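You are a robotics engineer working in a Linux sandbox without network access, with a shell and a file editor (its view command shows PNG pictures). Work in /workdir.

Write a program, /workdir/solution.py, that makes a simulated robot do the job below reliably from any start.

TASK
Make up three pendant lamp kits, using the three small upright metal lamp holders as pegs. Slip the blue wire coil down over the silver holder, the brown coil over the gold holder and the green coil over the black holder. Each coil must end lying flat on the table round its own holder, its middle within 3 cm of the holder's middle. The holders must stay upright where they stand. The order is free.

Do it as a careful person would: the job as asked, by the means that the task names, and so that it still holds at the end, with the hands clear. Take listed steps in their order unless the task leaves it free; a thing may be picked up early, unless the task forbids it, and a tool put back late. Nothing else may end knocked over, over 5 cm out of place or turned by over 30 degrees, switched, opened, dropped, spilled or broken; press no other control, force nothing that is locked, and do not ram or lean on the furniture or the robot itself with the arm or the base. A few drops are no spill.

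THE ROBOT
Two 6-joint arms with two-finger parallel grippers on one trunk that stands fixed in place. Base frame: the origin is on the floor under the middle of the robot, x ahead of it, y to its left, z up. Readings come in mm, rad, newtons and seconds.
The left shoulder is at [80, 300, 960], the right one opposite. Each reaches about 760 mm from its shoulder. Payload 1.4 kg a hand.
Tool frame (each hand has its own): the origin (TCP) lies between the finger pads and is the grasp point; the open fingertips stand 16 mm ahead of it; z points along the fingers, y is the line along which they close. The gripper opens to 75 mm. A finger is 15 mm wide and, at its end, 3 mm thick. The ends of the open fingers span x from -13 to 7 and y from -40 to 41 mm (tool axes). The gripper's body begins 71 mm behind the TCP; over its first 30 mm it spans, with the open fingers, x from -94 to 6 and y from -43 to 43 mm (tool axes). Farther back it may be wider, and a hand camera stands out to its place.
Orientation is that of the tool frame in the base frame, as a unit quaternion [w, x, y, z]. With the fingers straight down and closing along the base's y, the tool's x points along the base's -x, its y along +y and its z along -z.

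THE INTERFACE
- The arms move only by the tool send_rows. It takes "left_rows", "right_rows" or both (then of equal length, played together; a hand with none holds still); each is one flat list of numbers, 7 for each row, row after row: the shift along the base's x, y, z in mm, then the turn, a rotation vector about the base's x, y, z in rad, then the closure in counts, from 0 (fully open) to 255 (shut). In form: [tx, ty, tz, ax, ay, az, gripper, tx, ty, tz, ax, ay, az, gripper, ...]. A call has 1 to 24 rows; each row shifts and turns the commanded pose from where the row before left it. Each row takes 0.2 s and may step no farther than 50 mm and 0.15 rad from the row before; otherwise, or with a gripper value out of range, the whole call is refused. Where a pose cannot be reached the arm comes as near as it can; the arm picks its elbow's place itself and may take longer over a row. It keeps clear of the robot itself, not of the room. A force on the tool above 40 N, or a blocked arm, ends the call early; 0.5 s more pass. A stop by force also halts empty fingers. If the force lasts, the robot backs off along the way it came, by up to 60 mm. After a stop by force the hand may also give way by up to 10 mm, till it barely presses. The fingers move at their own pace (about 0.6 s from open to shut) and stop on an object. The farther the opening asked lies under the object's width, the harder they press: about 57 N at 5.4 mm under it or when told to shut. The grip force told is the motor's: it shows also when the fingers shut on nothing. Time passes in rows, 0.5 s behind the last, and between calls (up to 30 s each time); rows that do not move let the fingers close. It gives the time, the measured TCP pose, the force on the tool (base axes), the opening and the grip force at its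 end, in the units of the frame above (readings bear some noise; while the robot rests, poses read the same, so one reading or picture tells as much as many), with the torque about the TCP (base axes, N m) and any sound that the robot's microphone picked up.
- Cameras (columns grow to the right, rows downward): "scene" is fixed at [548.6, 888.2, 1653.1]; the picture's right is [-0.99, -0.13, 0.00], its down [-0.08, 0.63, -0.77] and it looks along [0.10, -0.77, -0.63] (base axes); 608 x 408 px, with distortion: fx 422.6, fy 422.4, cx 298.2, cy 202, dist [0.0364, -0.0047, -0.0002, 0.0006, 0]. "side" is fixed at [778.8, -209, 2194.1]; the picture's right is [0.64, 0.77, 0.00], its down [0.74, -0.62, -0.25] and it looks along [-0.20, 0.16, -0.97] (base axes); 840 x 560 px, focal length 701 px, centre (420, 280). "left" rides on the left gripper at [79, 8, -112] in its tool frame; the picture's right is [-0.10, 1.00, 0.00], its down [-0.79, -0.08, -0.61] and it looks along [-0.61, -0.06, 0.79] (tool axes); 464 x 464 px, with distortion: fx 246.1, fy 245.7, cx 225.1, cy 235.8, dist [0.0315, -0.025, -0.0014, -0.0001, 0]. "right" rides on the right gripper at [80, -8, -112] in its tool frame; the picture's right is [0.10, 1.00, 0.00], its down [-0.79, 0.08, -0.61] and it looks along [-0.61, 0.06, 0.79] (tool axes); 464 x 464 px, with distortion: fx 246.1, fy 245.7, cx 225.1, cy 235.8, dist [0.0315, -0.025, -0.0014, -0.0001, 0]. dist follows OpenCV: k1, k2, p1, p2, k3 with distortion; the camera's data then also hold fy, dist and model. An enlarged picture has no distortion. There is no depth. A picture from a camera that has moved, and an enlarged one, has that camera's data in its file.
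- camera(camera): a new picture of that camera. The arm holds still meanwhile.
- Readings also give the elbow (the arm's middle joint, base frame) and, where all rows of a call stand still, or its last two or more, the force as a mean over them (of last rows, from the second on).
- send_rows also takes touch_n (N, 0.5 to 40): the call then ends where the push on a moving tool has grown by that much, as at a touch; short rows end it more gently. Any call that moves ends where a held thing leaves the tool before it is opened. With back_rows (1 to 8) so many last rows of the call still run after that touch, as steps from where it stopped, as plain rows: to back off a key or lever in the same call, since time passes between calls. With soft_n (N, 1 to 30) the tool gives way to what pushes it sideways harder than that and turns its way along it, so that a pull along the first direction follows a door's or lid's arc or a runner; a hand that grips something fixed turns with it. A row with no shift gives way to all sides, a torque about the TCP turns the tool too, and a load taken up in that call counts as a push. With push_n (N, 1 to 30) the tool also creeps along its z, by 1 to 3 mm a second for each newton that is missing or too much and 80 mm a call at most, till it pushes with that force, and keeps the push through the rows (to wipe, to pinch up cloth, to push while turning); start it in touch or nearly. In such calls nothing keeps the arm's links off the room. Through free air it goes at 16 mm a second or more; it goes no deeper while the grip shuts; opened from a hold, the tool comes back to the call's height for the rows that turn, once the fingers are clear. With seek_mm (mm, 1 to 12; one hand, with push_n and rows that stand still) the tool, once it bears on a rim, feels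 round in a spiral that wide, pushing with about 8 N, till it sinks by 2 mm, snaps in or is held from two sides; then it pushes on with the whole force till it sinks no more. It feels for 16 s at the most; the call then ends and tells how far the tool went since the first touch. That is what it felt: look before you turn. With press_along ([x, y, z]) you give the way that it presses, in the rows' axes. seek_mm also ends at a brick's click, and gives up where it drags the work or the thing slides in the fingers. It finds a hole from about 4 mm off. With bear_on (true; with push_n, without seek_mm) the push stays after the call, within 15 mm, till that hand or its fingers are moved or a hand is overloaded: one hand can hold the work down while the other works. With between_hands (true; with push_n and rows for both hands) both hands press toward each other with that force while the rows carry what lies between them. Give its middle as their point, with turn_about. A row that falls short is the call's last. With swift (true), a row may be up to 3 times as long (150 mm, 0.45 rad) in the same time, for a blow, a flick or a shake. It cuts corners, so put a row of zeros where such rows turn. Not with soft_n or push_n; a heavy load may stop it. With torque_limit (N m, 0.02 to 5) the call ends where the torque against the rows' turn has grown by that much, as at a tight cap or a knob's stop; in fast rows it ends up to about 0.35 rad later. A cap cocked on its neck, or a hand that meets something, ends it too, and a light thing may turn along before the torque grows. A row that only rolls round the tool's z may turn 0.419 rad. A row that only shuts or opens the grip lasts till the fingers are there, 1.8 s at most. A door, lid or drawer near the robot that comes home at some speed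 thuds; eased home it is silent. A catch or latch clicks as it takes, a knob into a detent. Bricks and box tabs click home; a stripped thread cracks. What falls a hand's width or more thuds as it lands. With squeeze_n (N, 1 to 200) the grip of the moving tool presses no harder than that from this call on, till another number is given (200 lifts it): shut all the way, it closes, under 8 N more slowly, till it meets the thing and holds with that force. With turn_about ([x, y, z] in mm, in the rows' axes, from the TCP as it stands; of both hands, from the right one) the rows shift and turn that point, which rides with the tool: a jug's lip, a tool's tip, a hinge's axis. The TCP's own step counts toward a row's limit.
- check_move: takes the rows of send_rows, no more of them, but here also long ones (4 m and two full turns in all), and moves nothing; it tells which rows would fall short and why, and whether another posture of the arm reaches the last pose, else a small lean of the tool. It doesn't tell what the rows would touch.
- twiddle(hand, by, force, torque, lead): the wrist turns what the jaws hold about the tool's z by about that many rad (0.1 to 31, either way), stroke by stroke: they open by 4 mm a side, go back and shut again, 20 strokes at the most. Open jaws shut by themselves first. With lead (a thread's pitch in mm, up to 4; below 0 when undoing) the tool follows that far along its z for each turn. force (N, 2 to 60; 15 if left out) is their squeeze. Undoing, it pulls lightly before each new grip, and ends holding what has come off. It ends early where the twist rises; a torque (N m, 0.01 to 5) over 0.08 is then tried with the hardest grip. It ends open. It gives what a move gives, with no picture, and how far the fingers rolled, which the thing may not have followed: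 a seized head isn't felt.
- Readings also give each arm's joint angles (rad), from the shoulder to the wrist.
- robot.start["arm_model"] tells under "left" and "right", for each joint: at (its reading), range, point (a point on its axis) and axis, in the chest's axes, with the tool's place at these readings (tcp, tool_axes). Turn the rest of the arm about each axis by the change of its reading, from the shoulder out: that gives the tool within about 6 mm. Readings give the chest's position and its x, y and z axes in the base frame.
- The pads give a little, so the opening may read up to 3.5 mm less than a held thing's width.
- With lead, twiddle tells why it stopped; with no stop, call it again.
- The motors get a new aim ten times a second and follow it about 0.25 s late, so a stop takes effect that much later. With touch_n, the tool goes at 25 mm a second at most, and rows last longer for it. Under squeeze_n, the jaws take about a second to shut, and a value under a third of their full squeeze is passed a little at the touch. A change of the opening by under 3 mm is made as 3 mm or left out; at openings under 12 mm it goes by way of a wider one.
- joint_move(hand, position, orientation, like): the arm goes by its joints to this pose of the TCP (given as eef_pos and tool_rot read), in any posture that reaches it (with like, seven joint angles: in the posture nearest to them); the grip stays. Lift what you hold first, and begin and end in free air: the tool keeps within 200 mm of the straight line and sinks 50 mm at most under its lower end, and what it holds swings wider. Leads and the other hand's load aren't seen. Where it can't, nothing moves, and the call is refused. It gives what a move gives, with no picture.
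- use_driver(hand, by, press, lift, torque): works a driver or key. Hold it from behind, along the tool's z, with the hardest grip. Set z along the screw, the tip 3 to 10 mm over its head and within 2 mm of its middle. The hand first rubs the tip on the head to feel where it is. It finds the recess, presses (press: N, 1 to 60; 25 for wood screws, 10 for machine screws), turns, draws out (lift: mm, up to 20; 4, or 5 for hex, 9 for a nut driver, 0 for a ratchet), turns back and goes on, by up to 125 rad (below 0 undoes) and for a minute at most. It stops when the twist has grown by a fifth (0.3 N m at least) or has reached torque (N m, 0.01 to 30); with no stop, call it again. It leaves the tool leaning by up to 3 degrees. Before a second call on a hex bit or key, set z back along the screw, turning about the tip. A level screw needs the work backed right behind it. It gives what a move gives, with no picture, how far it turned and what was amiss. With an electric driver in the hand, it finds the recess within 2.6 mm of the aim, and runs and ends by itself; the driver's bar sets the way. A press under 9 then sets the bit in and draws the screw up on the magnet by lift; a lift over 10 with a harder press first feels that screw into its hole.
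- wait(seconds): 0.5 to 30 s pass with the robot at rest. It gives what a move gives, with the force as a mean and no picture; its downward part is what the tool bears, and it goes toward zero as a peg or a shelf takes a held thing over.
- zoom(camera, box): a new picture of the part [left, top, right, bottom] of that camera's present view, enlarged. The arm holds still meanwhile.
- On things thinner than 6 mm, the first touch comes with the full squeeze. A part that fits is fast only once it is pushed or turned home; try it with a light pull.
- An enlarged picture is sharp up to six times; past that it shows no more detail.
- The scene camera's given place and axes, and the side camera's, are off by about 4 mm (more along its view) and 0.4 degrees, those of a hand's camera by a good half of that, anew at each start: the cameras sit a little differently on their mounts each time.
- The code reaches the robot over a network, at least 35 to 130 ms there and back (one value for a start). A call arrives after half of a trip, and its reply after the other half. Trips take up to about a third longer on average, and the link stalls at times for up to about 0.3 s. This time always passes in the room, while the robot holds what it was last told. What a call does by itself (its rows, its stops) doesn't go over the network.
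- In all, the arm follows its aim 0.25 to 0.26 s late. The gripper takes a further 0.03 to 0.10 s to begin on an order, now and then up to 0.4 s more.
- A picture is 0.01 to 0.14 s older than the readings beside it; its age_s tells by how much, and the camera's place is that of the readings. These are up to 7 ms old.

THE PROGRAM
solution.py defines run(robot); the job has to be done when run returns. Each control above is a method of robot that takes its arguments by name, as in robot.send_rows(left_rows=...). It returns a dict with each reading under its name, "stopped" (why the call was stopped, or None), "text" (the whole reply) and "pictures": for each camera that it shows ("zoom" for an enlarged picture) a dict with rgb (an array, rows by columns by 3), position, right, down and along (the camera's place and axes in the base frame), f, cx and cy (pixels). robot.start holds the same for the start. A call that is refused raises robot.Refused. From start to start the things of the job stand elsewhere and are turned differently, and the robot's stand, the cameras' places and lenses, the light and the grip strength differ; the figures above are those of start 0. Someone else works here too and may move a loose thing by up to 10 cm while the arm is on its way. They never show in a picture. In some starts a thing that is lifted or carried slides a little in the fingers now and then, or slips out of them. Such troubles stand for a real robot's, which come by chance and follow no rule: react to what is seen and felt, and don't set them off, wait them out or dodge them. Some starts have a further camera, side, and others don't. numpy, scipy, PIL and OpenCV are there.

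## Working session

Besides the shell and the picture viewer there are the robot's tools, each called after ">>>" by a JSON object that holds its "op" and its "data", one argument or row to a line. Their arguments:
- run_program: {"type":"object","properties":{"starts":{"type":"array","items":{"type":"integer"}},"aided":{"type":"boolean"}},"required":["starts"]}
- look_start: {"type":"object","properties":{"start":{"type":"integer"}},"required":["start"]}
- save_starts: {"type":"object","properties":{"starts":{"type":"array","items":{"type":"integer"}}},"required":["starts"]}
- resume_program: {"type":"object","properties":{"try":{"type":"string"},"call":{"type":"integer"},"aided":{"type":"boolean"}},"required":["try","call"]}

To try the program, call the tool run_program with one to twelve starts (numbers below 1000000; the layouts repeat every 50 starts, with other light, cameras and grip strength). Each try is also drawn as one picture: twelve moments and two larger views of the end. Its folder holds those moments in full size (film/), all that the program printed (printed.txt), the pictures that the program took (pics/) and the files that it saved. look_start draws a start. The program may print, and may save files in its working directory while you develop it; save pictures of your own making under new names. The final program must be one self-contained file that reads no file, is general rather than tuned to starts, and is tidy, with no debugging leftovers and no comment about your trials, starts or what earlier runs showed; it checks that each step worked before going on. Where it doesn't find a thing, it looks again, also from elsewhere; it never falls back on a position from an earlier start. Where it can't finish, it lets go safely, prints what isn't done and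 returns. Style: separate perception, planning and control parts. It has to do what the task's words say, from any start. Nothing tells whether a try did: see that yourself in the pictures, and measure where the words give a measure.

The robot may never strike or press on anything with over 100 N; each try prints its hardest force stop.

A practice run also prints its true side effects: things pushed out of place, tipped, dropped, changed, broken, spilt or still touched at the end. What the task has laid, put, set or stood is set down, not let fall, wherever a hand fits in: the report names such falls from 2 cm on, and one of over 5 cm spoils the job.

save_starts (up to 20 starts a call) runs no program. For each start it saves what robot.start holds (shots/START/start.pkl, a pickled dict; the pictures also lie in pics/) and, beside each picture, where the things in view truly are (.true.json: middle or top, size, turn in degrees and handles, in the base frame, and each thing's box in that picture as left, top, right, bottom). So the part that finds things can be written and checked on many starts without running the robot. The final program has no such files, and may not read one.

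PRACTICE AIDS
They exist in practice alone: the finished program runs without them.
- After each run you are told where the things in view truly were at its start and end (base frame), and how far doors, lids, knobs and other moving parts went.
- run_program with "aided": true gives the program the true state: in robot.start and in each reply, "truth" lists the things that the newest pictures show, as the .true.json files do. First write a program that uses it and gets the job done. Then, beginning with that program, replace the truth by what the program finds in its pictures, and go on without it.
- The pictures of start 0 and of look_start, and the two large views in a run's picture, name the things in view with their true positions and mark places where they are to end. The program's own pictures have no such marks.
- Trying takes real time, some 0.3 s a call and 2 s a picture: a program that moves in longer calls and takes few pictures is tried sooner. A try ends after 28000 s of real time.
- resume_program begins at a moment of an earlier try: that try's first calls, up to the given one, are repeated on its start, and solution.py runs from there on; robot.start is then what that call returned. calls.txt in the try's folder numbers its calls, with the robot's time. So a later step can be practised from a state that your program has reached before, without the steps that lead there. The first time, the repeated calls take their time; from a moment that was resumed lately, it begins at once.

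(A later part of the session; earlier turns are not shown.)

>>> {"op": "run_program", "data": {
  "starts": [100,101,104,105,107,109,110,111,112,114,115,116],
  "aided": true
}}

```text
start 100: the program ran to its end; ended at 245 s after 142 calls; force stops 0; side effects: none; picture: runs/013_start100/film.png
truly, at the start (base frame, mm): wire coil middle [559.0, 102.0, 895.0], turned 177.0 degrees; store table top [680.0, -100.0, 880.0], turned -90.0 degrees; wire coil middle [487.0, -95.0, 895.0], turned -98.0 degrees; wire coil middle [507.0, -322.0, 895.0], turned 107.0 degrees; lamp holder middle [643.0, -334.0, 911.0], turned -180.0 degrees; lamp holder middle [613.0, -76.0, 911.0], turned -180.0 degrees; lamp holder middle [698.0, 96.0, 911.0], turned -180.0 degrees
truly, at the end (base frame, mm): wire coil middle [703.0, 95.0, 895.0], turned 147.0 degrees; store table top [680.0, -100.0, 880.0], turned -90.0 degrees; wire coil middle [621.0, -74.0, 895.0], turned -130.0 degrees; wire coil middle [656.0, -333.0, 895.0], turned 70.0 degrees; lamp holder middle [643.0, -334.0, 911.0], turned -180.0 degrees

start 101: the program ran to its end; ended at 271 s after 160 calls; force stops 0; side effects: none; picture: runs/013_start101/film.png
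truly, at the start (base frame, mm): wire coil middle [508.0, 239.0, 895.0], turned 0.0 degrees; store table top [680.0, -100.0, 880.0], turned -90.0 degrees; wire coil middle [564.0, 26.0, 895.0], turned -147.0 degrees; wire coil middle [505.0, -320.0, 895.0], turned -21.0 degrees; lamp holder middle [627.0, 225.0, 911.0], turned -180.0 degrees; lamp holder middle [681.0, -362.0, 911.0], turned -180.0 degrees
truly, at the end (base frame, mm): wire coil middle [622.0, 229.0, 895.0], turned -22.0 degrees; store table top [680.0, -100.0, 880.0], turned -90.0 degrees; wire coil middle [727.0, -127.0, 895.0], turned -107.0 degrees; wire coil middle [686.0, -366.0, 895.0], turned 6.0 degrees; lamp holder middle [627.0, 225.0, 911.0], turned -180.0 degrees; lamp holder middle [681.0, -362.0, 911.0], turned -180.0 degrees

start 104: the program ran to its end; ended at 241 s after 145 calls; force stops 0; side effects: none; picture: runs/013_start104/film.png
truly, at the start (base frame, mm): wire coil middle [475.0, 300.0, 895.0], turned -172.0 degrees; store table top [680.0, -50.0, 880.0], turned -90.0 degrees; wire coil middle [512.0, -13.0, 895.0], turned -171.0 degrees; wire coil middle [533.0, -256.0, 895.0], turned 109.0 degrees; lamp holder middle [610.0, 278.0, 911.0], turned -180.0 degrees; lamp holder middle [733.0, -230.0, 911.0], turned -180.0 degrees
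truly, at the end (base frame, mm): wire coil middle [623.0, 278.0, 895.0], turned -158.0 degrees; store table top [680.0, -50.0, 880.0], turned -90.0 degrees; wire coil middle [670.0, -3.0, 895.0], turned -140.0 degrees; wire coil middle [747.0, -231.0, 895.0], turned 81.0 degrees; lamp holder middle [610.0, 278.0, 911.0], turned -180.0 degrees

start 105: the program ran to its end; ended at 350 s after 181 calls; force stops 0; side effects: none; picture: runs/013_start105/film.png
truly, at the start (base frame, mm): wire coil middle [463.0, 214.0, 895.0], turned 104.0 degrees; store table top [630.0, -50.0, 880.0], turned -90.0 degrees; wire coil middle [442.0, 3.0, 895.0], turned -87.0 degrees; wire coil middle [465.0, -282.0, 895.0], turned 89.0 degrees; lamp holder middle [620.0, -366.0, 911.0], turned -180.0 degrees; lamp holder middle [673.0, 212.0, 911.0], turned -180.0 degrees; lamp holder middle [580.0, 33.0, 911.0], turned -180.0 degrees
truly, at the end (base frame, mm): wire coil middle [682.0, 210.0, 895.0], turned 108.0 degrees; store table top [630.0, -50.0, 880.0], turned -90.0 degrees; wire coil middle [442.0, 3.0, 895.0], turned -87.0 degrees; wire coil middle [622.0, -362.0, 895.0], turned 84.0 degrees; lamp holder middle [620.0, -366.0, 911.0], turned -180.0 degrees
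A setback with the brown coil: it isn't where it was.
A setback with the brown coil: it isn't where it was.
A setback with the brown coil: it isn't where it was.
A setback with the brown coil: it isn't where it was.
A setback with the brown coil: it isn't where it was.
A setback with the brown coil: it isn't where it was.
A setback with the brown coil: it isn't where it was.
Not done: the brown coil does not lie flat round the gold holder.

start 107: the program ran to its end; ended at 305 s after 193 calls; force stops 0; side effects: none; picture: runs/013_start107/film.png
truly, at the start (base frame, mm): wire coil middle [466.0, 340.0, 895.0], turned -166.0 degrees; store table top [630.0, -50.0, 880.0], turned -90.0 degrees; wire coil middle [455.0, 98.0, 895.0], turned -118.0 degrees; wire coil middle [496.0, -303.0, 895.0], turned 96.0 degrees
truly, at the end (base frame, mm): wire coil middle [757.0, 259.0, 895.0], turned -162.0 degrees; store table top [630.0, -50.0, 880.0], turned -90.0 degrees; wire coil middle [746.0, 39.0, 895.0], turned -137.0 degrees; wire coil middle [764.0, -246.0, 895.0], turned 83.0 degrees

start 109: the program ran to its end; ended at 304 s after 170 calls; force stops 0; side effects: none; picture: runs/013_start109/film.png
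truly, at the start (base frame, mm): wire coil middle [415.0, 199.0, 895.0], turned 87.0 degrees; store table top [580.0, -50.0, 880.0], turned -90.0 degrees; wire coil middle [441.0, -15.0, 895.0], turned 21.0 degrees; wire coil middle [410.0, -240.0, 895.0], turned 82.0 degrees; lamp holder middle [678.0, 227.0, 911.0], turned -180.0 degrees; lamp holder middle [600.0, -11.0, 911.0], turned -180.0 degrees
truly, at the end (base frame, mm): wire coil middle [689.0, 227.0, 895.0], turned 61.0 degrees; store table top [580.0, -50.0, 880.0], turned -90.0 degrees; wire coil middle [613.0, -1.0, 895.0], turned 45.0 degrees; wire coil middle [646.0, -280.0, 895.0], turned 93.0 degrees; lamp holder middle [638.0, -292.0, 911.0], turned -180.0 degrees
A setback with the green coil: stopped in row 6 (right hand): the held thing left the tool; the commanded pose is now the measured one.

start 110: the program ran to its end; ended at 285 s after 163 calls; force stops 0; side effects: none; picture: runs/013_start110/film.png
truly, at the start (base frame, mm): wire coil middle [423.0, 232.0, 895.0], turned -58.0 degrees; store table top [630.0, -50.0, 880.0], turned -90.0 degrees; wire coil middle [485.0, -13.0, 895.0], turned 76.0 degrees; wire coil middle [420.0, -244.0, 895.0], turned 138.0 degrees; lamp holder middle [584.0, 319.0, 911.0], turned -180.0 degrees
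truly, at the end (base frame, mm): wire coil middle [596.0, 320.0, 895.0], turned -62.0 degrees; store table top [630.0, -50.0, 880.0], turned -90.0 degrees; wire coil middle [720.0, -2.0, 895.0], turned 88.0 degrees; wire coil middle [754.0, -241.0, 895.0], turned 126.0 degrees; lamp holder middle [584.0, 319.0, 911.0], turned -180.0 degrees

start 111: the program ran to its end; ended at 255 s after 146 calls; force stops 0; side effects: none; picture: runs/013_start111/film.png
truly, at the start (base frame, mm): wire coil middle [459.0, 277.0, 895.0], turned -33.0 degrees; store table top [680.0, -50.0, 880.0], turned -90.0 degrees; wire coil middle [542.0, -13.0, 895.0], turned 96.0 degrees; wire coil middle [467.0, -275.0, 895.0], turned 112.0 degrees; lamp holder middle [605.0, 270.0, 911.0], turned -180.0 degrees; lamp holder middle [676.0, -241.0, 911.0], turned -180.0 degrees
truly, at the end (base frame, mm): wire coil middle [618.0, 270.0, 895.0], turned -26.0 degrees; store table top [680.0, -50.0, 880.0], turned -90.0 degrees; wire coil middle [708.0, 19.0, 895.0], turned 69.0 degrees; wire coil middle [682.0, -241.0, 895.0], turned 120.0 degrees; lamp holder middle [605.0, 270.0, 911.0], turned -180.0 degrees

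start 112: the program ran to its end; ended at 290 s after 158 calls; force stops 0; side effects: none; picture: runs/013_start112/film.png
truly, at the start (base frame, mm): wire coil middle [462.0, 221.0, 895.0], turned -176.0 degrees; store table top [680.0, -100.0, 880.0], turned -90.0 degrees; wire coil middle [519.0, -54.0, 895.0], turned -61.0 degrees; wire coil middle [532.0, -374.0, 895.0], turned 163.0 degrees; lamp holder middle [599.0, 168.0, 911.0], turned -180.0 degrees; lamp holder middle [696.0, -315.0, 911.0], turned -180.0 degrees
truly, at the end (base frame, mm): wire coil middle [609.0, 170.0, 895.0], turned -169.0 degrees; store table top [680.0, -100.0, 880.0], turned -90.0 degrees; wire coil middle [716.0, -87.0, 895.0], turned -19.0 degrees; wire coil middle [704.0, -316.0, 895.0], turned -167.0 degrees; lamp holder middle [599.0, 168.0, 911.0], turned -180.0 degrees
A setback with the blue coil: stopped in row 6 (left hand): the held thing left the tool; the commanded pose is now the measured one.

start 114: the program ran to its end; ended at 262 s after 162 calls; force stops 0; side effects: none; picture: runs/013_start114/film.png
truly, at the start (base frame, mm): wire coil middle [465.0, 257.0, 895.0], turned 96.0 degrees; store table top [630.0, -50.0, 880.0], turned -90.0 degrees; wire coil middle [497.0, -28.0, 895.0], turned 88.0 degrees; wire coil middle [485.0, -256.0, 895.0], turned 158.0 degrees; lamp holder middle [741.0, -203.0, 911.0], turned -180.0 degrees
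truly, at the end (base frame, mm): wire coil middle [771.0, 190.0, 895.0], turned 89.0 degrees; store table top [630.0, -50.0, 880.0], turned -90.0 degrees; wire coil middle [713.0, 24.0, 895.0], turned 54.0 degrees; wire coil middle [755.0, -202.0, 895.0], turned 156.0 degrees

start 115: the program ran to its end; ended at 229 s after 130 calls; force stops 0; side effects: none; picture: runs/013_start115/film.png
truly, at the start (base frame, mm): wire coil middle [437.0, 231.0, 895.0], turned 147.0 degrees; store table top [630.0, -50.0, 880.0], turned -90.0 degrees; wire coil middle [463.0, -42.0, 895.0], turned 138.0 degrees; wire coil middle [468.0, -299.0, 895.0], turned -84.0 degrees; lamp holder middle [640.0, 227.0, 911.0], turned -180.0 degrees; lamp holder middle [679.0, -212.0, 911.0], turned -180.0 degrees
truly, at the end (base frame, mm): wire coil middle [645.0, 234.0, 895.0], turned 157.0 degrees; store table top [630.0, -50.0, 880.0], turned -90.0 degrees; wire coil middle [679.0, 15.0, 895.0], turned 101.0 degrees; wire coil middle [691.0, -212.0, 895.0], turned -107.0 degrees
A setback with the blue coil: stopped in row 15 (left hand): the held thing left the tool; the commanded pose is now the measured one.

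start 116: the program ran to its end; ended at 240 s after 140 calls; force stops 0; side effects: none; picture: runs/013_start116/film.png
truly, at the start (base frame, mm): wire coil middle [548.0, 166.0, 895.0], turned -93.0 degrees; store table top [630.0, -50.0, 880.0], turned -90.0 degrees; wire coil middle [470.0, -32.0, 895.0], turned 103.0 degrees; wire coil middle [430.0, -220.0, 895.0], turned -180.0 degrees; lamp holder middle [538.0, -340.0, 911.0], turned -180.0 degrees; lamp holder middle [672.0, 295.0, 911.0], turned -180.0 degrees
truly, at the end (base frame, mm): wire coil middle [681.0, 295.0, 895.0], turned -113.0 degrees; store table top [630.0, -50.0, 880.0], turned -90.0 degrees; wire coil middle [656.0, 0.0, 895.0], turned 128.0 degrees; wire coil middle [551.0, -338.0, 895.0], turned 148.0 degrees; lamp holder middle [538.0, -340.0, 911.0], turned -180.0 degrees
```

```bash
cd /workdir/dev; wc -l src/*; cat src/10_common* src/20_perception*
```

```text
  235 src/10_common.py
  577 src/20_perception.py
  474 src/30_planning.py
  187 src/40_control.py
  213 src/50_job.py
 1686 total
"""Slip three wire coils over three lamp holders.

A coil is gripped by its wall, carried with its far side raised, hooked over
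its holder and set on its near edge. Easing the fingers apart then lowers it
flat. Lengths are in mm and angles in rad, in the base frame unless noted.

Parts: geometry, perception, planning, control, the job.
"""
from contextlib import suppress
from dataclasses import dataclass, replace
from itertools import combinations

import cv2
import numpy as np
from scipy import ndimage
from scipy.optimize import least_squares
from scipy.spatial.transform import Rotation


class Setback(Exception):
    """A step didn't work out."""


class Stopped(Setback):
    """A move was cut short or refused."""


# =============================================================================
# Geometry
# =============================================================================

KITS = {"blue": "silver", "brown": "gold", "green": "black"}
COIL, HOLDER = "coil", "holder"
TOLERANCE = 24.5         # how far a coil's middle may be measured from its holder's at the end

TABLE_Z = 880.0

COIL_MID = 65.0          # radius of the middle of the wall
COIL_WALL = 13.0         # half the width of the wall
COIL_HALF = 14.5         # half the height
COIL_CORNER = 5.0        # rounding of the wall's section
COIL_OUTER = COIL_MID + COIL_WALL
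COIL_REACH = 83.0        # the wall bulges this far out at the ties and at every eighth of a turn from them

HOLDER_RADIUS = 22.0
HOLDER_HEIGHT = 62.0

UP = np.array([0.0, 0.0, 1.0])
DEG = np.pi / 180


def unit(v):
    return v / np.linalg.norm(v, axis=-1, keepdims=True)


def dot(a, b):
    return np.sum(a * b, axis=-1)


def level(azimuth):
    """Horizontal unit vector(s) at the given azimuth."""
    return np.stack([np.cos(azimuth), np.sin(azimuth), np.zeros_like(azimuth)], -1)


def turn(rotvec):
    return Rotation.from_rotvec(rotvec).as_matrix()


def rotvec(matrix):
    return Rotation.from_matrix(matrix).as_rotvec()


def angle_between(a, b):
    return np.arctan2(np.linalg.norm(np.cross(a, b)), a @ b)


def ground_distance(a, b):
    return float(np.linalg.norm(a[:2] - b[:2]))


def azimuth_of(v):
    return np.arctan2(v[..., 1], v[..., 0])


def wrap(angle):
    return (angle + np.pi) % (2 * np.pi) - np.pi


@dataclass(frozen=True)
class Pose:
    """A rigid frame: origin p and axes R (as columns). Both may be batches."""
    p: np.ndarray
    R: np.ndarray

    def __matmul__(self, other):
        return Pose(self.point(other.p), self.R @ other.R)

    def __getitem__(self, index):
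        return Pose(self.p[index], self.R[index])

    def point(self, local):
        return self.p + (self.R @ np.asarray(local, float)[..., None])[..., 0]

    def points(self, local):
        """The (n, 3) local points, placed by each pose of the batch."""
        return self.p[..., None, :] + local @ np.swapaxes(self.R, -1, -2)

    def inverse(self):
        back = np.swapaxes(self.R, -1, -2)
        return Pose(-(back @ self.p[..., None])[..., 0], back)

    def shifted(self, offset):
        return Pose(self.p + offset, self.R)

    def is_near(self, other, distance, angle):
        return np.linalg.norm(self.p - other.p) < distance and np.linalg.norm(rotvec(self.R @ other.R.T)) < angle

    @staticmethod
    def from_axes(p, x, y):
        p, x, y = np.broadcast_arrays(p, x, y)
        return Pose(p, np.stack([x, y, np.cross(x, y)], -1))

    @staticmethod
    def stack(poses):
        return Pose(np.array([pose.p for pose in poses]), np.array([pose.R for pose in poses]))


def interpolate(waypoints, step, turn_step):
    """Poses along straight legs through the waypoints, without the first one."""
    poses = []
    for a, b in zip(waypoints, waypoints[1:]):
        shift, swing = b.p - a.p, rotvec(b.R @ a.R.T)
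        count = int(max(np.linalg.norm(shift) / step, np.linalg.norm(swing) / turn_step)) + 1
        poses += [Pose(a.p + shift * k / count, turn(swing * k / count) @ a.R) for k in range(1, count + 1)]
    return poses


@dataclass(frozen=True)
class Ring:
    """Where a coil is: its middle and its axis."""
    centre: np.ndarray
    normal: np.ndarray

    @staticmethod
    def lying(xy):
        return Ring(np.array([xy[0], xy[1], TABLE_Z + COIL_HALF]), UP)

    @property
    def tilt(self):
        return angle_between(self.normal, UP)

    @property
    def height(self):
        """How far its lowest point is above the table."""
        drop = ((COIL_OUTER - COIL_CORNER) * np.sin(self.tilt)
                + (COIL_HALF - COIL_CORNER) * abs(np.cos(self.tilt)) + COIL_CORNER)
        return self.centre[2] - drop - TABLE_Z

    def at_height(self, height):
        return Ring(self.centre + (height - self.height) * UP, self.normal)

    def is_near(self, other, distance, angle):
        return (np.linalg.norm(self.centre - other.centre) < distance
                and angle_between(self.normal, other.normal) < angle)

    def motion_to(self, other):
        """The least rigid motion that lays this ring on the other."""
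        axis = np.cross(self.normal, other.normal) + 1e-12
        R = turn(unit(axis) * angle_between(self.normal, other.normal))
        return Pose(other.centre - R @ self.centre, R)

    def moved(self, pose):
        return Ring(pose.point(self.centre), pose.R @ self.normal)

    def distance(self, points):
        """Signed distance of points from the coil's surface."""
        offset = points - self.centre
        height = offset @ self.normal
        radius = np.sqrt(np.maximum(dot(offset, offset) - height ** 2, 0))
        return box_distance(np.abs(radius - COIL_MID) - COIL_WALL + COIL_CORNER,
                            np.abs(height) - COIL_HALF + COIL_CORNER) - COIL_CORNER

    def wall_points(self, count):
        """Points round the middle of the wall."""
        across = unit(np.cross(self.normal, np.eye(3)[np.argmin(np.abs(self.normal))]))
        axes = np.array([across, np.cross(self.normal, across), self.normal])
        return self.centre + COIL_MID * level(np.arange(count) * 2 * np.pi / count) @ axes


def box_distance(a, b):
    """Signed distance from a rectangle, given the excess over its two half sizes."""
    return np.hypot(np.maximum(a, 0), np.maximum(b, 0)) + np.minimum(np.maximum(a, b), 0)


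def holder_distance(foot, points):
    """Signed distance of points from the holder that stands at foot."""
    offset = points - foot
    return box_distance(np.hypot(offset[..., 0], offset[..., 1]) - HOLDER_RADIUS,
                        offset[..., 2] - HOLDER_HEIGHT)


class World:
    """What is known of the table. Coils, their ties' azimuths and their holders' feet go by the coil's colour."""

    def __init__(self, clutter):
        self.coils, self.ties, self.holders = {}, {}, {}
        self.clutter = clutter

    def places(self):
        return {**{(COIL, colour): ring.centre for colour, ring in self.coils.items()},
                **{(HOLDER, colour): foot for colour, foot in self.holders.items()}}

    def put(self, kind, colour, place):
        if kind == COIL:
            self.coils[colour], self.ties[colour] = Ring.lying(place), 0.0
        else:
            self.holders[colour] = place

    def knows(self, colour):
        return colour in self.coils and colour in self.holders

    def offset(self, colour):
        return ground_distance(self.coils[colour].centre, self.holders[colour])

    def encircles(self, colour):
        return self.knows(colour) and self.coils[colour].tilt < 12 * DEG and self.offset(colour) < 40

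    def is_seated(self, colour):
        return self.knows(colour) and self.coils[colour].tilt == 0 and self.offset(colour) < TOLERANCE

    def clearance(self, points, but_coil=None, but_holder=None):
        """Distance of the points from the nearest coil or holder."""
        distances = [ring.distance(points) for colour, ring in self.coils.items() if colour != but_coil]
        distances += [holder_distance(foot, points) for colour, foot in self.holders.items() if colour != but_holder]
        return np.min([np.full(points.shape[:-1], np.inf), *distances], axis=0)


# =============================================================================
# Perception
# =============================================================================

# Colours are pairs (log red/green, log green/blue); paints are relative to the wood.
WOOD = np.array([0.13, 0.19])

CLEAR_LEAN = 6 * DEG     # a coil that rests on a holder or on another coil leans more than this
SLIGHT_LEAN = 1.6 * DEG  # one that rests on the rim of other things may lean as little as this
SURE_COIL = 0.4          # support from which a coil's fit counts as a measurement
SURE_HOLDER = 0.5        # score from which a holder counts as seen where it is expected
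CLEAR_HOLDER = 0.6       # and from which it counts anywhere else

FIXED_DOUBT = (5.0, 0.4 * DEG)       # how far a camera's pose may be off: a fixed one's and a hand's
HAND_DOUBT = (15.0, 4 * DEG)
LYING = (1.0, 0.1 * DEG)             # how far a coil on the table may seem raised and tilted to a trued camera


class View:
    """A distortion-free picture with its camera's pose (x right, y down, z along)."""

    def __init__(self, picture, pose):
        self.pose = pose
        self.focal = np.array([picture["f"], picture.get("fy", picture["f"])], float)
        self.middle = np.array([picture["cx"], picture["cy"]], float)
        rgb = np.ascontiguousarray(picture["rgb"])
        if np.any(picture.get("dist", 0)):
            lens = np.diag([*self.focal, 1.0])
            lens[:2, 2] = self.middle
            rgb = cv2.undistort(rgb, lens, np.asarray(picture["dist"], float))
        self.size = np.array(rgb.shape[1::-1])
        self.log = np.log(cv2.GaussianBlur(rgb.astype(np.float32), (0, 0), 0.8) + 4)
        self.light = self.log.mean(axis=2)
        hue = self.log[..., :2] - self.log[..., 1:]
        wood = self._wood_pixels(hue)
        self.tint = hue - np.median(hue[wood], axis=0)
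        self.wood_light = float(np.median(self.light[wood]))
        self.paint = {colour: paint_mask(self.tint, colour) for colour in KITS}
        self.coils = ndimage.binary_opening(np.any(list(self.paint.values()), axis=0), np.ones((4, 4)))

    def _wood_pixels(self, hue):
        wood = (np.abs(hue - WOOD) < [0.08, 0.09]).all(axis=2) & (self.light > 3.8)
        return wood if wood.any() else np.ones_like(wood)

    def project(self, points):
        local = (points - self.pose.p) @ self.pose.R
        depth = np.where(local[..., 2:] > 1, local[..., 2:], 1e-3)
        return local[..., :2] / depth * self.focal + self.middle

    def rays(self, pixels):
        flat = (pixels - self.middle) / self.focal
        return unit(np.column_stack([flat, np.ones(len(flat))])) @ self.pose.R.T

    def contains(self, pixels, border=0):
        return ((pixels >= border) & (pixels <= self.size - 1 - border)).all(axis=-1)

    def pixels_per_mm(self, point):
        return self.focal[0] / max((point - self.pose.p) @ self.pose.R[:, 2], 1.0)


def sample(image, pixels):
    """The image's values at the pixels; zero outside of it."""
    flat = np.clip(pixels, -10, 1e4).astype(np.float32).reshape(-1, 2)
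    padded = np.resize(flat, (len(flat) // 1024 + 1, 1024, 2))
    values = cv2.remap(np.asarray(image, np.float32), padded, None, cv2.INTER_LINEAR)
    return values.reshape(-1, *image.shape[2:])[:len(flat)].reshape(pixels.shape[:-1] + image.shape[2:])


def table_grid(area, step, z):
    x, y = np.meshgrid(*(np.arange(lo, hi + step / 2, step) for lo, hi in area.T), indexing="ij")
    return np.stack([x, y, np.full_like(x, z)], -1)


def around(point, reach):
    return np.array([point[:2] - reach, point[:2] + reach])


# ---- coils ------------------------------------------------------------------

def paint_mask(tint, colour):
    """The pixels that have the colour of this coil."""
    red, yellow = tint[..., 0], tint[..., 1]
    if colour == "blue":
        mask = (0.5 * red + 0.86 * yellow < -0.36) & (yellow < 0.7 * red)
    elif colour == "green":
        mask = (0.9 * red - 0.42 * yellow < -0.2) & (yellow > -0.12)
    else:
        mask = (red - 0.5 * np.maximum(yellow, 0) > 0.085) & (red < 0.5) & (yellow > -0.05) & (yellow < 0.22)
    return ndimage.binary_opening(mask, np.ones((2, 2)))


def spot_coil(view, colour, area):
    """The likeliest place of a lying coil in the area, and the share of its wall seen there."""
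    step = 4.0
    margin = COIL_OUTER + 30
    grid = table_grid(area + [[-margin], [margin]], step, TABLE_Z + 1.4 * COIL_HALF)
    painted = sample(view.paint[colour], view.project(grid))
    span = np.arange(-int(margin / step), int(margin / step) + 1) * step
    radius = np.hypot(*np.meshgrid(span, span))
    wall = np.abs(radius - COIL_MID) < COIL_WALL - 2
    clear = (radius < 25) | ((radius > COIL_OUTER + 16) & (radius < margin))
    kernel = wall / wall.sum() - 0.7 * clear / clear.sum()
    inner = (slice(len(span) // 2, -(len(span) // 2)),) * 2
    score = cv2.filter2D(painted, -1, kernel.astype(np.float32))[inner]
    best = np.unravel_index(np.argmax(score), score.shape)
    return Ring.lying(grid[inner][best]), float(score[best])


class Outline:
    """Sight rays through the edge of a coil's paint in one view, where the dark hand doesn't border it."""

    def __init__(self, view, colour, near, slack):
        groove = int(np.clip(3 * view.pixels_per_mm(near.centre), 1, 7)) | 1
        mask = cv2.morphologyEx(view.paint[colour].astype(np.uint8), cv2.MORPH_CLOSE,
                                cv2.getStructuringElement(cv2.MORPH_ELLIPSE, (groove, groove)))
        patches = ndimage.label(mask)[0]
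        on_wall = view.project(near.wall_points(180))
        on_wall = on_wall[view.contains(on_wall)].astype(int)
        mask &= np.isin(patches, patches[on_wall[:, 1], on_wall[:, 0]])
        soft = cv2.GaussianBlur(mask.astype(np.float32), (0, 0), 1.5)
        rows, columns = np.nonzero(mask > cv2.erode(mask, cv2.getStructuringElement(cv2.MORPH_CROSS, (3, 3))))
        slope_down, slope_right = np.gradient(soft)
        outward = -unit(np.column_stack([slope_right[rows, columns], slope_down[rows, columns]]) + 1e-9)
        pixels = np.column_stack([columns, rows]) + 0.5 * outward
        beyond = pixels + 3 * outward
        keep = (view.contains(beyond, 6) & (sample(soft, beyond) < 0.15)
                & (sample(soft, pixels - 2 * outward) > 0.7) & (sample(view.light, beyond) > view.wood_light - 1.3))
        self.origin = view.pose.p
        self.rays = view.rays(pixels[keep])
        self.rays = self.rays[self.misses(near) < slack]
        self.rays = self.rays[::len(self.rays) // 250 + 1]

    def misses(self, ring):
        """By how much each ray misses the coil; negative where it passes through."""
        depths = (self.rays @ (ring.centre - self.origin))[:, None] + np.linspace(-84, 84, 57)
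< truncated lines 380-521 >
...ck([along[:, 1] ** 2 - along[:, 0] ** 2, -2 * along[:, 0] * along[:, 1]])
    found = sample(field, view.project(feet[..., None, :] + points))
    return dot(found[..., :2], wanted).sum(axis=-1) / np.maximum(found[..., 2].sum(axis=-1), 0.75 * len(points))


def holder_finish(view, foot):
    """Whether the holder at foot is gold, black or silver."""
    azimuths = np.linspace(0, 2 * np.pi, 24, endpoint=False)
    body = view.project(foot + np.concatenate([14 * level(azimuths) + z * UP for z in (35, 48, 60)]))
    body = body[view.contains(body) & (sample(view.coils, body) < 0.5)]
    ground = view.project(foot + np.concatenate([r * level(azimuths) for r in (45, 70, 100)]))
    ground = ground[view.contains(ground) & (sample(view.coils, ground) < 0.5)]
    if not len(body) or not len(ground):
        return None
    if np.median(sample(view.tint, body)[:, 1]) > 0.14:
        return "gold"
    shade = np.median(sample(view.light, body)) - np.percentile(sample(view.light, ground), 65)
    return "black" if shade < -1.05 else "silver"


@dataclass(frozen=True)
class HolderFit:
    foot: np.ndarray
    finish: str
    score: float


def find_holders(view, area, floor=TABLE_Z, least=0.25):
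    """The holders that stand in the area, the clearest first."""
    step, block = 3.0, 40
    grid = table_grid(area, step, floor)
    scale = view.pixels_per_mm(grid.mean(axis=(0, 1)))
    field = edge_field(view, max(0.5, 0.9 * scale))
    score = np.zeros(grid.shape[:2])
    for i in range(0, grid.shape[0], block):
        for j in range(0, grid.shape[1], block):
            feet = grid[i:i + block, j:j + block]
            if view.contains(view.project(feet + 40 * UP)).any():
                score[i:i + block, j:j + block] = holder_scores(view, field, feet)
    peaks = (score == ndimage.maximum_filter(score, 15)) & (score > 0.6 * least)
    field = edge_field(view, max(0.4, 0.5 * scale))
    fits = []
    for foot in grid[peaks][np.argsort(-score[peaks])[:12]]:
        feet = table_grid(around(foot, 4.0), 0.5, floor).reshape(-1, 3)
        fine = holder_scores(view, field, feet)
        if fine.max() > least:
            foot = feet[np.argmax(fine)]
            fits.append(HolderFit(foot, holder_finish(view, foot), float(fine.max())))
    return sorted(fits, key=lambda fit: -fit.score)


def refind_holder(view, world, colour):
    """This kit's holder, where it stood or moved nearby; None if it can't be seen."""
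    last = world.holders[colour]
    others = [foot for other, foot in world.holders.items() if other != colour]
    for fit in find_holders(view, around(last, 125.0)):
        if any(ground_distance(fit.foot, foot) < 40 for foot in others):
            continue
        moved = ground_distance(fit.foot, last)
        if fit.score > (SURE_HOLDER if moved < 6 else CLEAR_HOLDER) and (moved < 25 or fit.finish == KITS[colour]):
            return fit
    return None


def mean_foot(fits):
    return np.average([fit.foot for fit in fits], axis=0, weights=[fit.score ** 2 for fit in fits])


# ---- other things on the table ----------------------------------------------

class Clutter:
    """Large things on the far part of the table: where there is no coil and none of the views shows bare wood."""
    AREA = np.array([[520.0, -680.0], [1000.0, 560.0]])
    STEP = 4.0
    LEAST_RADIUS = 50.0
    HEIGHT = 150.0

    def __init__(self, views=(), coils=()):
        grid = table_grid(self.AREA, self.STEP, TABLE_Z + 3)
        seen, bare = np.zeros((2, *grid.shape[:2]), bool)
        for view in views:
            pixels = view.project(grid)
            warmth = sample(cv2.GaussianBlur(view.tint.sum(axis=2), (0, 0), 1), pixels)
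            wood = (warmth > -0.075) & (warmth < 0.3) & (sample(view.light, pixels) > view.wood_light - 0.7)
            seen |= view.contains(pixels)
            bare |= ndimage.binary_opening(wood, np.ones((3, 3)))
        patches = ndimage.label(bare)[0]
        bare &= np.bincount(patches.ravel())[patches] > 400
        for ring in coils:
            bare |= np.linalg.norm(grid - ring.centre, axis=-1) < COIL_OUTER
        core = self._distance_from(bare) > self.LEAST_RADIUS
        solid = seen & (self._distance_from(core) <= self.LEAST_RADIUS)
        self.map = self._distance_from(solid) - self._distance_from(~solid)

    def _distance_from(self, mask):
        return self.STEP * ndimage.distance_transform_edt(~mask) if mask.any() else np.full(mask.shape, 1000.0)

    def distance(self, points):
        """Signed distance of the points from the clutter's outline on the table."""
        within = np.clip(points[..., :2], *self.AREA)
        cells = (within - self.AREA[0]) / self.STEP
        return sample(self.map, cells[..., ::-1]) + np.linalg.norm(points[..., :2] - within, axis=-1)

    def clearance(self, points):
        """Distance of the points from the clutter, taken as a steep mound."""
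        heights = points[..., 2] - TABLE_Z
        return np.maximum(self.distance(points) + 0.3 * heights, heights - self.HEIGHT)

    def may_prop(self, ring):
        """Whether the ring is near enough to rest on the clutter, and slopes down away from it."""
        here, downhill = self.distance(ring.centre + np.outer([0, 10], level(azimuth_of(ring.normal))))
        return here < COIL_REACH + 15 and downhill > here + 3


# ---- cameras ----------------------------------------------------------------

def picture_pose(picture):
    u, _, vt = np.linalg.svd(np.array([picture["right"], picture["down"], picture["along"]], float).T)
    return Pose(np.array(picture["position"], float), u @ vt)


class Camera:
    """A fixed camera or, given its pose, that of a resting hand. It is used through enlarged pictures."""

    def __init__(self, robot, name, pose=None):
        self.robot, self.name = robot, name
        self.doubt, self.spreads = (HAND_DOUBT, HAND_DOUBT) if pose else (FIXED_DOUBT, LYING)
        picture = robot.start["pictures"][name]
        self.pose = pose or picture_pose(picture)
        self.overview = View(picture, self.pose)

    def close_up(self, area, top=110.0):
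        """A view of this area of the table up to that height; None if it lies outside the picture."""
        corners = np.array([[x, y, TABLE_Z + z] for x in area[:, 0] for y in area[:, 1] for z in (0, top)])
        pixels = np.clip(self.overview.project(corners), 0, self.overview.size)
        low, high = pixels.min(axis=0), pixels.max(axis=0)
        if (high - low).min() < 20:
            return None
        reply = self.robot.zoom(camera=self.name, box=[int(edge) for edge in (*low, *high)])
        return View(reply["pictures"]["zoom"], self.pose)


def close_ups(cameras, *points, reach):
    area = np.array([np.min(points, axis=0)[:2] - reach, np.max(points, axis=0)[:2] + reach])
    return [view for camera in cameras if (view := camera.close_up(area))]


def sight_things(tiles):
    """What one camera's views of their areas show, as {(kind, colour): (score, point)}."""
    colours = {finish: colour for colour, finish in KITS.items()}
    sightings = []
    for view, area in tiles:
        for colour in KITS:
            ring, seen = spot_coil(view, colour, area)
            if seen > 0.3:
                fit = fit_expected_coil([view], colour, ring, *LYING)
                sightings.append((fit.support + seen, (COIL, colour), fit.ring.centre))
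        sightings += [(fit.score, (HOLDER, colours[fit.finish]), fit.foot)
                      for fit in find_holders(view, area) if fit.score > CLEAR_HOLDER and fit.finish]
    return {thing: (score, point) for score, thing, point in sorted(sightings, key=lambda sighting: sighting[0])}


def reproject(point, old, new):
    """Where a point that a camera at the old pose saw lies, at the same height, if it was at the new pose."""
    ray = (new @ old.inverse()).point(point) - new.p
    return new.p + ray * (point[2] - new.p[2]) / ray[2]


def reconcile(cameras, sightings, known):
    """Poses for the cameras with which their sightings agree with each other and with the known places."""
    doubts = np.array([np.repeat(camera.doubt, 3) for camera in cameras])

    def poses_at(x):
        return [Pose(camera.pose.p + change[:3], turn(change[3:]) @ camera.pose.R)
                for camera, change in zip(cameras, x.reshape(-1, 6) * doubts)]

    def gaps_at(x):
        places = [{thing: reproject(point, camera.pose, pose) for thing, (_, point) in seen.items()}
                  for camera, pose, seen in zip(cameras, poses_at(x), sightings)]
        return np.reshape([(a[thing] - b[thing])[:2] for a, b in combinations([known, *places], 2)
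                           for thing in a if thing in b], (-1, 2))

    start = np.zeros(doubts.size)
    same = np.linalg.norm(gaps_at(start), axis=1) < 120

    def residuals(x):
        gaps = gaps_at(x)[same].ravel() / 1.5
        return np.concatenate([x, gaps / (1 + gaps ** 2 / 4) ** 0.25])

    return poses_at(least_squares(residuals, start).x)


# ---- keeping track ----------------------------------------------------------

def kit(*colours):
    return {(kind, colour) for kind in (COIL, HOLDER) for colour in colours}


class Tracker:
    """Keeps the world up to date from the pictures, and tells the hands where they truly are."""
    AREAS = [np.array([[360.0, y - 200], [880.0, y + 200]]) for y in (-320, -30, 260)]

    def __init__(self, robot):
        self.cameras = [Camera(robot, name) for name in ("scene", "side") if name in robot.start["pictures"]]
        self.world = World(Clutter())

    def first_look(self):
        views = self.survey(self.cameras, kit(*KITS))
        self.world.clutter = Clutter(views, self.world.coils.values())

    def survey(self, cameras, wanted):
        """Look over the whole table for the wanted things, and true up the cameras' poses. Returns the views."""
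        tiles = [[(view, area + [[-60], [60]]) for area in self.AREAS if (view := camera.close_up(area))]
                 for camera in cameras]
        sightings = [sight_things(own) for own in tiles]
        known = {thing: place for thing, place in self.world.places().items() if thing not in wanted}
        found = []
        for camera, pose, own, seen in zip(cameras, reconcile(cameras, sightings, known), tiles, sightings):
            found += [(score, thing, reproject(point, camera.pose, pose)) for thing, (score, point) in seen.items()]
            camera.pose = pose
            for view, _ in own:
                view.pose = pose
        for _, (kind, colour), point in sorted(found, key=lambda entry: -entry[0]):
            taken = any(other == kind and ground_distance(point, place) < 40 for (other, _), place in known.items())
            if (kind, colour) in wanted and (kind, colour) not in known and not taken:
                known[kind, colour] = point
                self.world.put(kind, colour, point)
        return [view for own in tiles for view, _ in own]

    def search(self, cameras, wanted):
        """Find and measure the wanted things anywhere on the table. Returns those that are still missing."""
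        self.survey(cameras, wanted)
        return wanted - self.measure(cameras, {colour for _, colour in wanted})

    def measure(self, cameras, colours):
        """Look closely at the things of these kits, about where they last were. Returns those that were seen."""
        seen = set()
        for colour in sorted(colours):
            places = [place for thing, place in self.world.places().items() if thing in kit(colour)]
            views = close_ups(cameras, *places, reach=160) if places else []
            if colour in self.world.holders and self._update_holder(views, colour):
                seen.add((HOLDER, colour))
            if colour in self.world.coils and self._update_coil(views, colour, cameras[0].spreads):
                seen.add((COIL, colour))
        return seen

    def sight_coil(self, hand, colour):
        """Measure the coil from just above it, and by that where the hand truly is."""
        view, clutter, last = hand.look(), self.world.clutter, self.world.coils[colour]
        near = fit_resting_coil([view], colour, around(last.centre, 130), clutter, HAND_DOUBT)
        if near.support < SURE_COIL:
            raise Setback("it isn't where it was")
        views = close_ups(self.cameras, near.ring.centre, reach=140)
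        far = fit_resting_coil(views, colour, around(near.ring.centre, 50), clutter, LYING)
        if far.support >= SURE_COIL:
            ring = far.at_rest
        else:
            ring = last if near.at_rest.is_near(last, 25.0, 10 * DEG) else near.at_rest
        hand.correct(near.ring.motion_to(ring))
        view.pose = hand.camera_pose
        self.world.coils[colour], self.world.ties[colour] = ring, tie_azimuth([view], ring)

    def confirm_coil(self, hand, colour):
        """Tells whether the coil still lies where it was sighted, and trues the hand on it if that sees it well."""
        ring = self.world.coils[colour]
        near = fit_expected_coil([hand.look()], colour, ring, 10.0, 4 * DEG)
        if near.support >= 0.3 and near.ring.is_near(ring, 11.0, 10 * DEG):
            hand.correct(near.ring.motion_to(ring))
            return True
        far = fit_expected_coil(close_ups(self.cameras, ring.centre, reach=120), colour, ring, *LYING)
        return far.support >= SURE_COIL and far.ring.is_near(ring, 5.0, 4 * DEG)

    def track(self, hand, colour, standing=False):
        """Measure how the gripped coil lies in the fingers, where it truly is, and where its holder is."""
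        if not hand.holds_fast():
            raise Setback("it slipped from the fingers")
        held = fit_held_coil(hand.look(), colour, hand.coil, hand.pose.R[:, 2])
        if held.support >= SURE_COIL:
            hand.take_hold(held.ring)
        guess = hand.coil.at_height(0) if standing else hand.coil
        views = close_ups(self.cameras, guess.centre, self.world.holders[colour], reach=120)
        seen = fit_expected_coil(views, colour, guess, 1.5 if standing else 3.0, 3 * DEG)
        if max(held.support, seen.support) < SURE_COIL:
            raise Setback("it can't be made out in the fingers")
        hand.correct(hand.coil.motion_to(seen.ring if seen.support >= SURE_COIL else guess))
        self._update_holder(views, colour)

    def _update_coil(self, views, colour, spreads):
        area = around(self.world.coils[colour].centre, 150)
        fit = fit_resting_coil(views, colour, area, self.world.clutter, spreads)
        if fit.support >= SURE_COIL:
            self.world.coils[colour], self.world.ties[colour] = fit.at_rest, tie_azimuth(views, fit.at_rest)
        return fit.support >= SURE_COIL

    def _update_holder(self, views, colour):
        fits = [fit for view in views if (fit := refind_holder(view, self.world, colour))]
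        if fits:
            self.world.holders[colour] = mean_foot(fits)
        return bool(fits)
```

```bash
cd /workdir/dev; ls; ls ../runs | tail -30; cat tr.sh f.sh; cat pics.py
```

```text
base.py
build.sh
calls.py
cam.py
col.py
data.py
ed.py
f.sh
geo.py
kin.py
kin2.py
layouts.pkl
lib.py
m1.png
m2.png
m3.png
montage.py
ov.py
p1.py
p2.py
p3.py
pics.py
reach.py
rel.py
show.py
src
src_v1
src_v2a
summ.py
t1.py
t10.py
t11.py
t12.py
t13.py
t14.py
t15.py
t16.py
t17.py
t18.py
t19.py
t2.py
t20.py
t21.py
t22.py
t23.py
t24.py
t25.py
t26.py
t27.py
t28.py
t29.py
t3.py
t30.py
t31.py
t32.py
t33.py
t4.py
t5.py
t6.py
t7.py
t8.py
t9.py
tr.sh
tracing.py
truth.py
v.png
v2.png
z1.png
010_start55
010_start56
010_start57
010_start59
010_start60
010_start63
011_start51
011_start54
011_start57
011_start58
011_start61
011_start62
011_start63
011_start64
012_start51
012_start57
012_start58
012_start63
013_start100
013_start101
013_start104
013_start105
013_start107
013_start109
013_start110
013_start111
013_start112
013_start114
013_start115
013_start116
#!/bin/bash
# tr.sh run [pattern]: main lines of a trace
grep -v '^\[.\{9\}\]   ' /workdir/runs/$1/trace.txt | grep -E "${2:-.}" | cut -c1-${W:-235}
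#!/bin/bash
W=260 /workdir/dev/tr.sh $1 "$2" | sed 's/shift.*skew \[[^]]*\]//; s/; the comma.*//; s/err \[[^]]*\]//; s/\[.coil., .holder.\]//; s/  */ /g' | cut -c1-${C:-170}
import sys
from lib import *
def load(d):
    import glob
    d=sorted(glob.glob('/workdir/runs/'+d))[-1]
    L=pickle.load(open(d+'/log.pkl','rb'))
    return L
def unpack(p): return {**p,'rgb':cv2.imdecode(p['rgb'],1)}
if __name__=='__main__':
    # pics.py size cols run:idx,idx ...
    size,cols=int(sys.argv[1]),int(sys.argv[2]); ims=[];lab=[]
    for a in sys.argv[3:]:
        d,ii=a.split(':'); L=load(d)
        idx=[j for i in ii.split(',') for j in (range(int(i.split('-')[0]),int(i.split('-')[1])+1) if '-' in i else [int(i)])]
        for i in idx:
            for k,p in L[i]['reply'].get('pictures',{}).items():
                im=unpack(p)['rgb']; s=size/max(im.shape[:2]); ims.append(cv2.resize(im,None,fx=s,fy=s,interpolation=cv2.INTER_AREA)); lab.append(f"{d[-3:]} {i} {L[i]['tag']}")
    montage(ims,cols,'v.png',lab)
```

```bash
cd /workdir/dev; sed -n 138,292p src/20_perception.py
```

```text
        return ring.distance(self.origin + self.rays[:, None] * np.maximum(depths, 50)[..., None]).min(axis=1)

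    def grazed_sectors(self, ring, sectors=24):
        """Which sectors of the coil's circumference the outline touches."""
        grazing = self.rays[np.abs(self.misses(ring)) < 2.0]
        apart = np.linalg.norm(np.cross(grazing[:, None], ring.wall_points(sectors) - self.origin), axis=2)
        return np.bincount(apart.argmin(axis=1), minlength=sectors) >= 2


@dataclass(frozen=True)
class CoilFit:
    ring: Ring
    support: float      # share of the coil's circumference at which its outline was found
    misfit: float       # what is left unexplained; comparable between fits to the same outlines
    leans: bool = False

    @property
    def at_rest(self):
        return self.ring.at_height(0) if self.leans else Ring.lying(self.ring.centre)


def best_fit(fits):
    return max(fits, key=lambda fit: fit.support - fit.misfit / 60)


def fit_coil(outlines, guess, height_spread, tilt_spread):
    """Fit the coil's solid to its outlines. The spreads say how far it may rise and tilt from the guess.

    In each view the coil may seem a little thicker and a little larger than it is.
    """
    outlines = [outline for outline in outlines if len(outline.rays) >= 25]
    if not outlines:
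        return CoilFit(guess, 0.0, np.inf)
    axes = unit(guess.wall_points(4)[:2] - guess.centre)

    def ring_at(x):
        return Ring(guess.centre + x[:3], unit(guess.normal + x[3:5] @ axes / COIL_MID))

    def seemings(x):
        ring = ring_at(x)
        return [Ring(ring.centre + (outline.origin - ring.centre) * growth / COIL_MID, ring.normal)
                for outline, growth in zip(outlines, x[5::2])]

    def residuals(x, softness):
        parts = [x[:3] / 40, x[3:5] / COIL_MID / tilt_spread, x[5::2] / 1.5, x[6::2] / 0.6,
                 [(ring_at(x).height - guess.height) / height_spread]]
        for outline, seeming, swelling in zip(outlines, seemings(x), x[6::2]):
            misses = outline.misses(seeming) - swelling
            robust = misses / np.hypot(1, misses / np.where(misses < 0, softness, 2 * softness))
            parts.append(robust * np.sqrt(40 / max(len(misses), 125)))
        return np.concatenate(parts)

    def jacobian(x, softness):
        here = residuals(x, softness)
        return np.column_stack([(residuals(x + step, softness) - here) / 0.1 for step in 0.1 * np.eye(len(x))])

    def solve(softnesses):
        x = np.zeros(5 + 2 * len(outlines))
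        for softness in softnesses:
            result = least_squares(residuals, x, jacobian, args=(softness,), method="lm", max_nfev=20, xtol=1e-3)
            x = result.x
        grazed = [outline.grazed_sectors(seeming) for outline, seeming in zip(outlines, seemings(x))]
        return CoilFit(ring_at(x), float(np.any(grazed, axis=0).mean()), result.cost)

    return best_fit([solve((10.0, 3.0, 1.2)), solve((3.0, 1.2))])


def fit_expected_coil(views, colour, guess, height_spread, tilt_spread):
    return fit_coil([Outline(view, colour, guess, slack=50.0) for view in views], guess, height_spread, tilt_spread)


def fit_held_coil(view, colour, expected, along):
    """Find the gripped coil in the hand's view. It may have slid along the fingers."""
    outlines = [Outline(view, colour, expected, slack=60.0)]
    guesses = [Ring(expected.centre + slid * along, expected.normal) for slid in (0.0, 14.0, 28.0)]
    return best_fit(fit_coil(outlines, guess, 10.0, 10 * DEG) for guess in guesses)


def fit_resting_coil(views, colour, area, clutter, spreads):
    """Find a coil that lies flat or leans on something. The spreads allow for doubt about the cameras' poses."""
    flat, seen = max((spot_coil(view, colour, area) for view in views), key=lambda spot: spot[1], default=(None, 0))
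    if seen < 0.12:
        return CoilFit(flat, 0.0, np.inf)
    height_spread, tilt_spread = spreads
    outlines = [Outline(view, colour, flat, slack=60.0) for view in views]
    lying = fit_coil(outlines, flat, height_spread, tilt_spread)
    tilted = [Ring(flat.centre, turn(20 * DEG * level(way)) @ UP).at_height(0) for way in np.arange(4) * np.pi / 2]
    leaning = best_fit(fit_coil(outlines, guess, height_spread, 20 * DEG) for guess in [lying.ring, *tilted])
    least = SLIGHT_LEAN if clutter.may_prop(leaning.ring) else CLEAR_LEAN
    if leaning.ring.tilt > least + tilt_spread and leaning.misfit < lying.misfit - 3:
        return replace(leaning, leans=True)
    return lying


def tie_azimuth(views, ring):
    """The azimuth of the two white ties that face each other across the coil."""
    step = 2 * DEG
    ways = level(np.arange(180) * step)
    ways = unit(ways - np.outer(ways @ ring.normal, ring.normal))
    top = ring.centre + COIL_HALF * ring.normal + ways[:, None] * (COIL_MID + np.arange(-7, 6, 4))[:, None]
    lights = [sample(view.light, view.project(top)).mean(axis=1) for view in views]
    peaks = sum(ndimage.white_tophat(light, 9, mode="wrap") for light in lights)
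    return step * np.argmax(ndimage.gaussian_filter1d(peaks[:90] + peaks[90:], 1, mode="wrap"))


# ---- holders ----------------------------------------------------------------

# Circles that show as edges on a holder: radius, height, and how much of each faces the camera.
HOLDER_CIRCLES = ((21.0, 62.0, 180 * DEG), (16.5, 62.0, 180 * DEG), (24.5, 43.0, 105 * DEG), (22.0, 1.0, 85 * DEG))


def edge_field(view, blur):
    """Per pixel: the edge's direction as a doubled-angle vector, and whether the coils leave it in view."""
    log = cv2.GaussianBlur(view.log, (0, 0), blur)
    dx, dy = (cv2.Sobel(log, -1, *order) * (blur + 0.8) / 8 for order in ((1, 0), (0, 1)))
    xx, yy, xy = ((a * b).mean(axis=2) for a, b in ((dx, dx), (dy, dy), (dx, dy)))
    strength = xx + yy + 0.03 ** 2
    in_view = ~ndimage.binary_dilation(view.coils, iterations=3)
    return np.dstack([(xx - yy) / strength * in_view, 2 * xy / strength * in_view, in_view]).astype(np.float32)


def holder_edges(toward):
    """Points on a holder's edges, from its foot, and their tangents, seen from the azimuth toward."""
    points, tangents = [], []
    for radius, height, half in HOLDER_CIRCLES:
        count = round(half / (9 * DEG))
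        azimuths = toward + half * (2 * np.arange(count) + 1 - count) / count
        points.append(radius * level(azimuths) + height * UP)
        tangents.append(level(azimuths + np.pi / 2))
    for side in (-1, 1):
        heights = np.linspace(4, 34, 7)[:, None]
        points.append(HOLDER_RADIUS * level(toward + side * np.pi / 2) + heights * UP)
        tangents.append(np.tile(UP, (len(heights), 1)))
    return np.concatenate(points), np.concatenate(tangents)


def holder_scores(view, field, feet):
    """How well a holder standing at each of the feet, which lie close together, explains the edges."""
    middle = feet.reshape(-1, 3).mean(axis=0)
    points, tangents = holder_edges(azimuth_of(view.pose.p - middle))
    along = unit(view.project(middle + points + tangents) - view.project(middle + points) + 1e-9)
    wanted = np.column_stack([along[:, 1] ** 2 - along[:, 0] ** 2, -2 * along[:, 0] * along[:, 1]])
    found = sample(field, view.project(feet[..., None, :] + points))
    return dot(found[..., :2], wanted).sum(axis=-1) / np.maximum(found[..., 2].sum(axis=-1), 0.75 * len(points))


def holder_finish(view, foot):
    """Whether the holder at foot is gold, black or silver."""
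    azimuths = np.linspace(0, 2 * np.pi, 24, endpoint=False)
    body = view.project(foot + np.concatenate([14 * level(azimuths) + z * UP for z in (35, 48, 60)]))
    body = body[view.contains(body) & (sample(view.coils, body) < 0.5)]
    ground = view.project(foot + np.concatenate([r * level(azimuths) for r in (45, 70, 100)]))
    ground = ground[view.contains(ground) & (sample(view.coils, ground) < 0.5)]
    if not len(body) or not len(ground):
        return None
```

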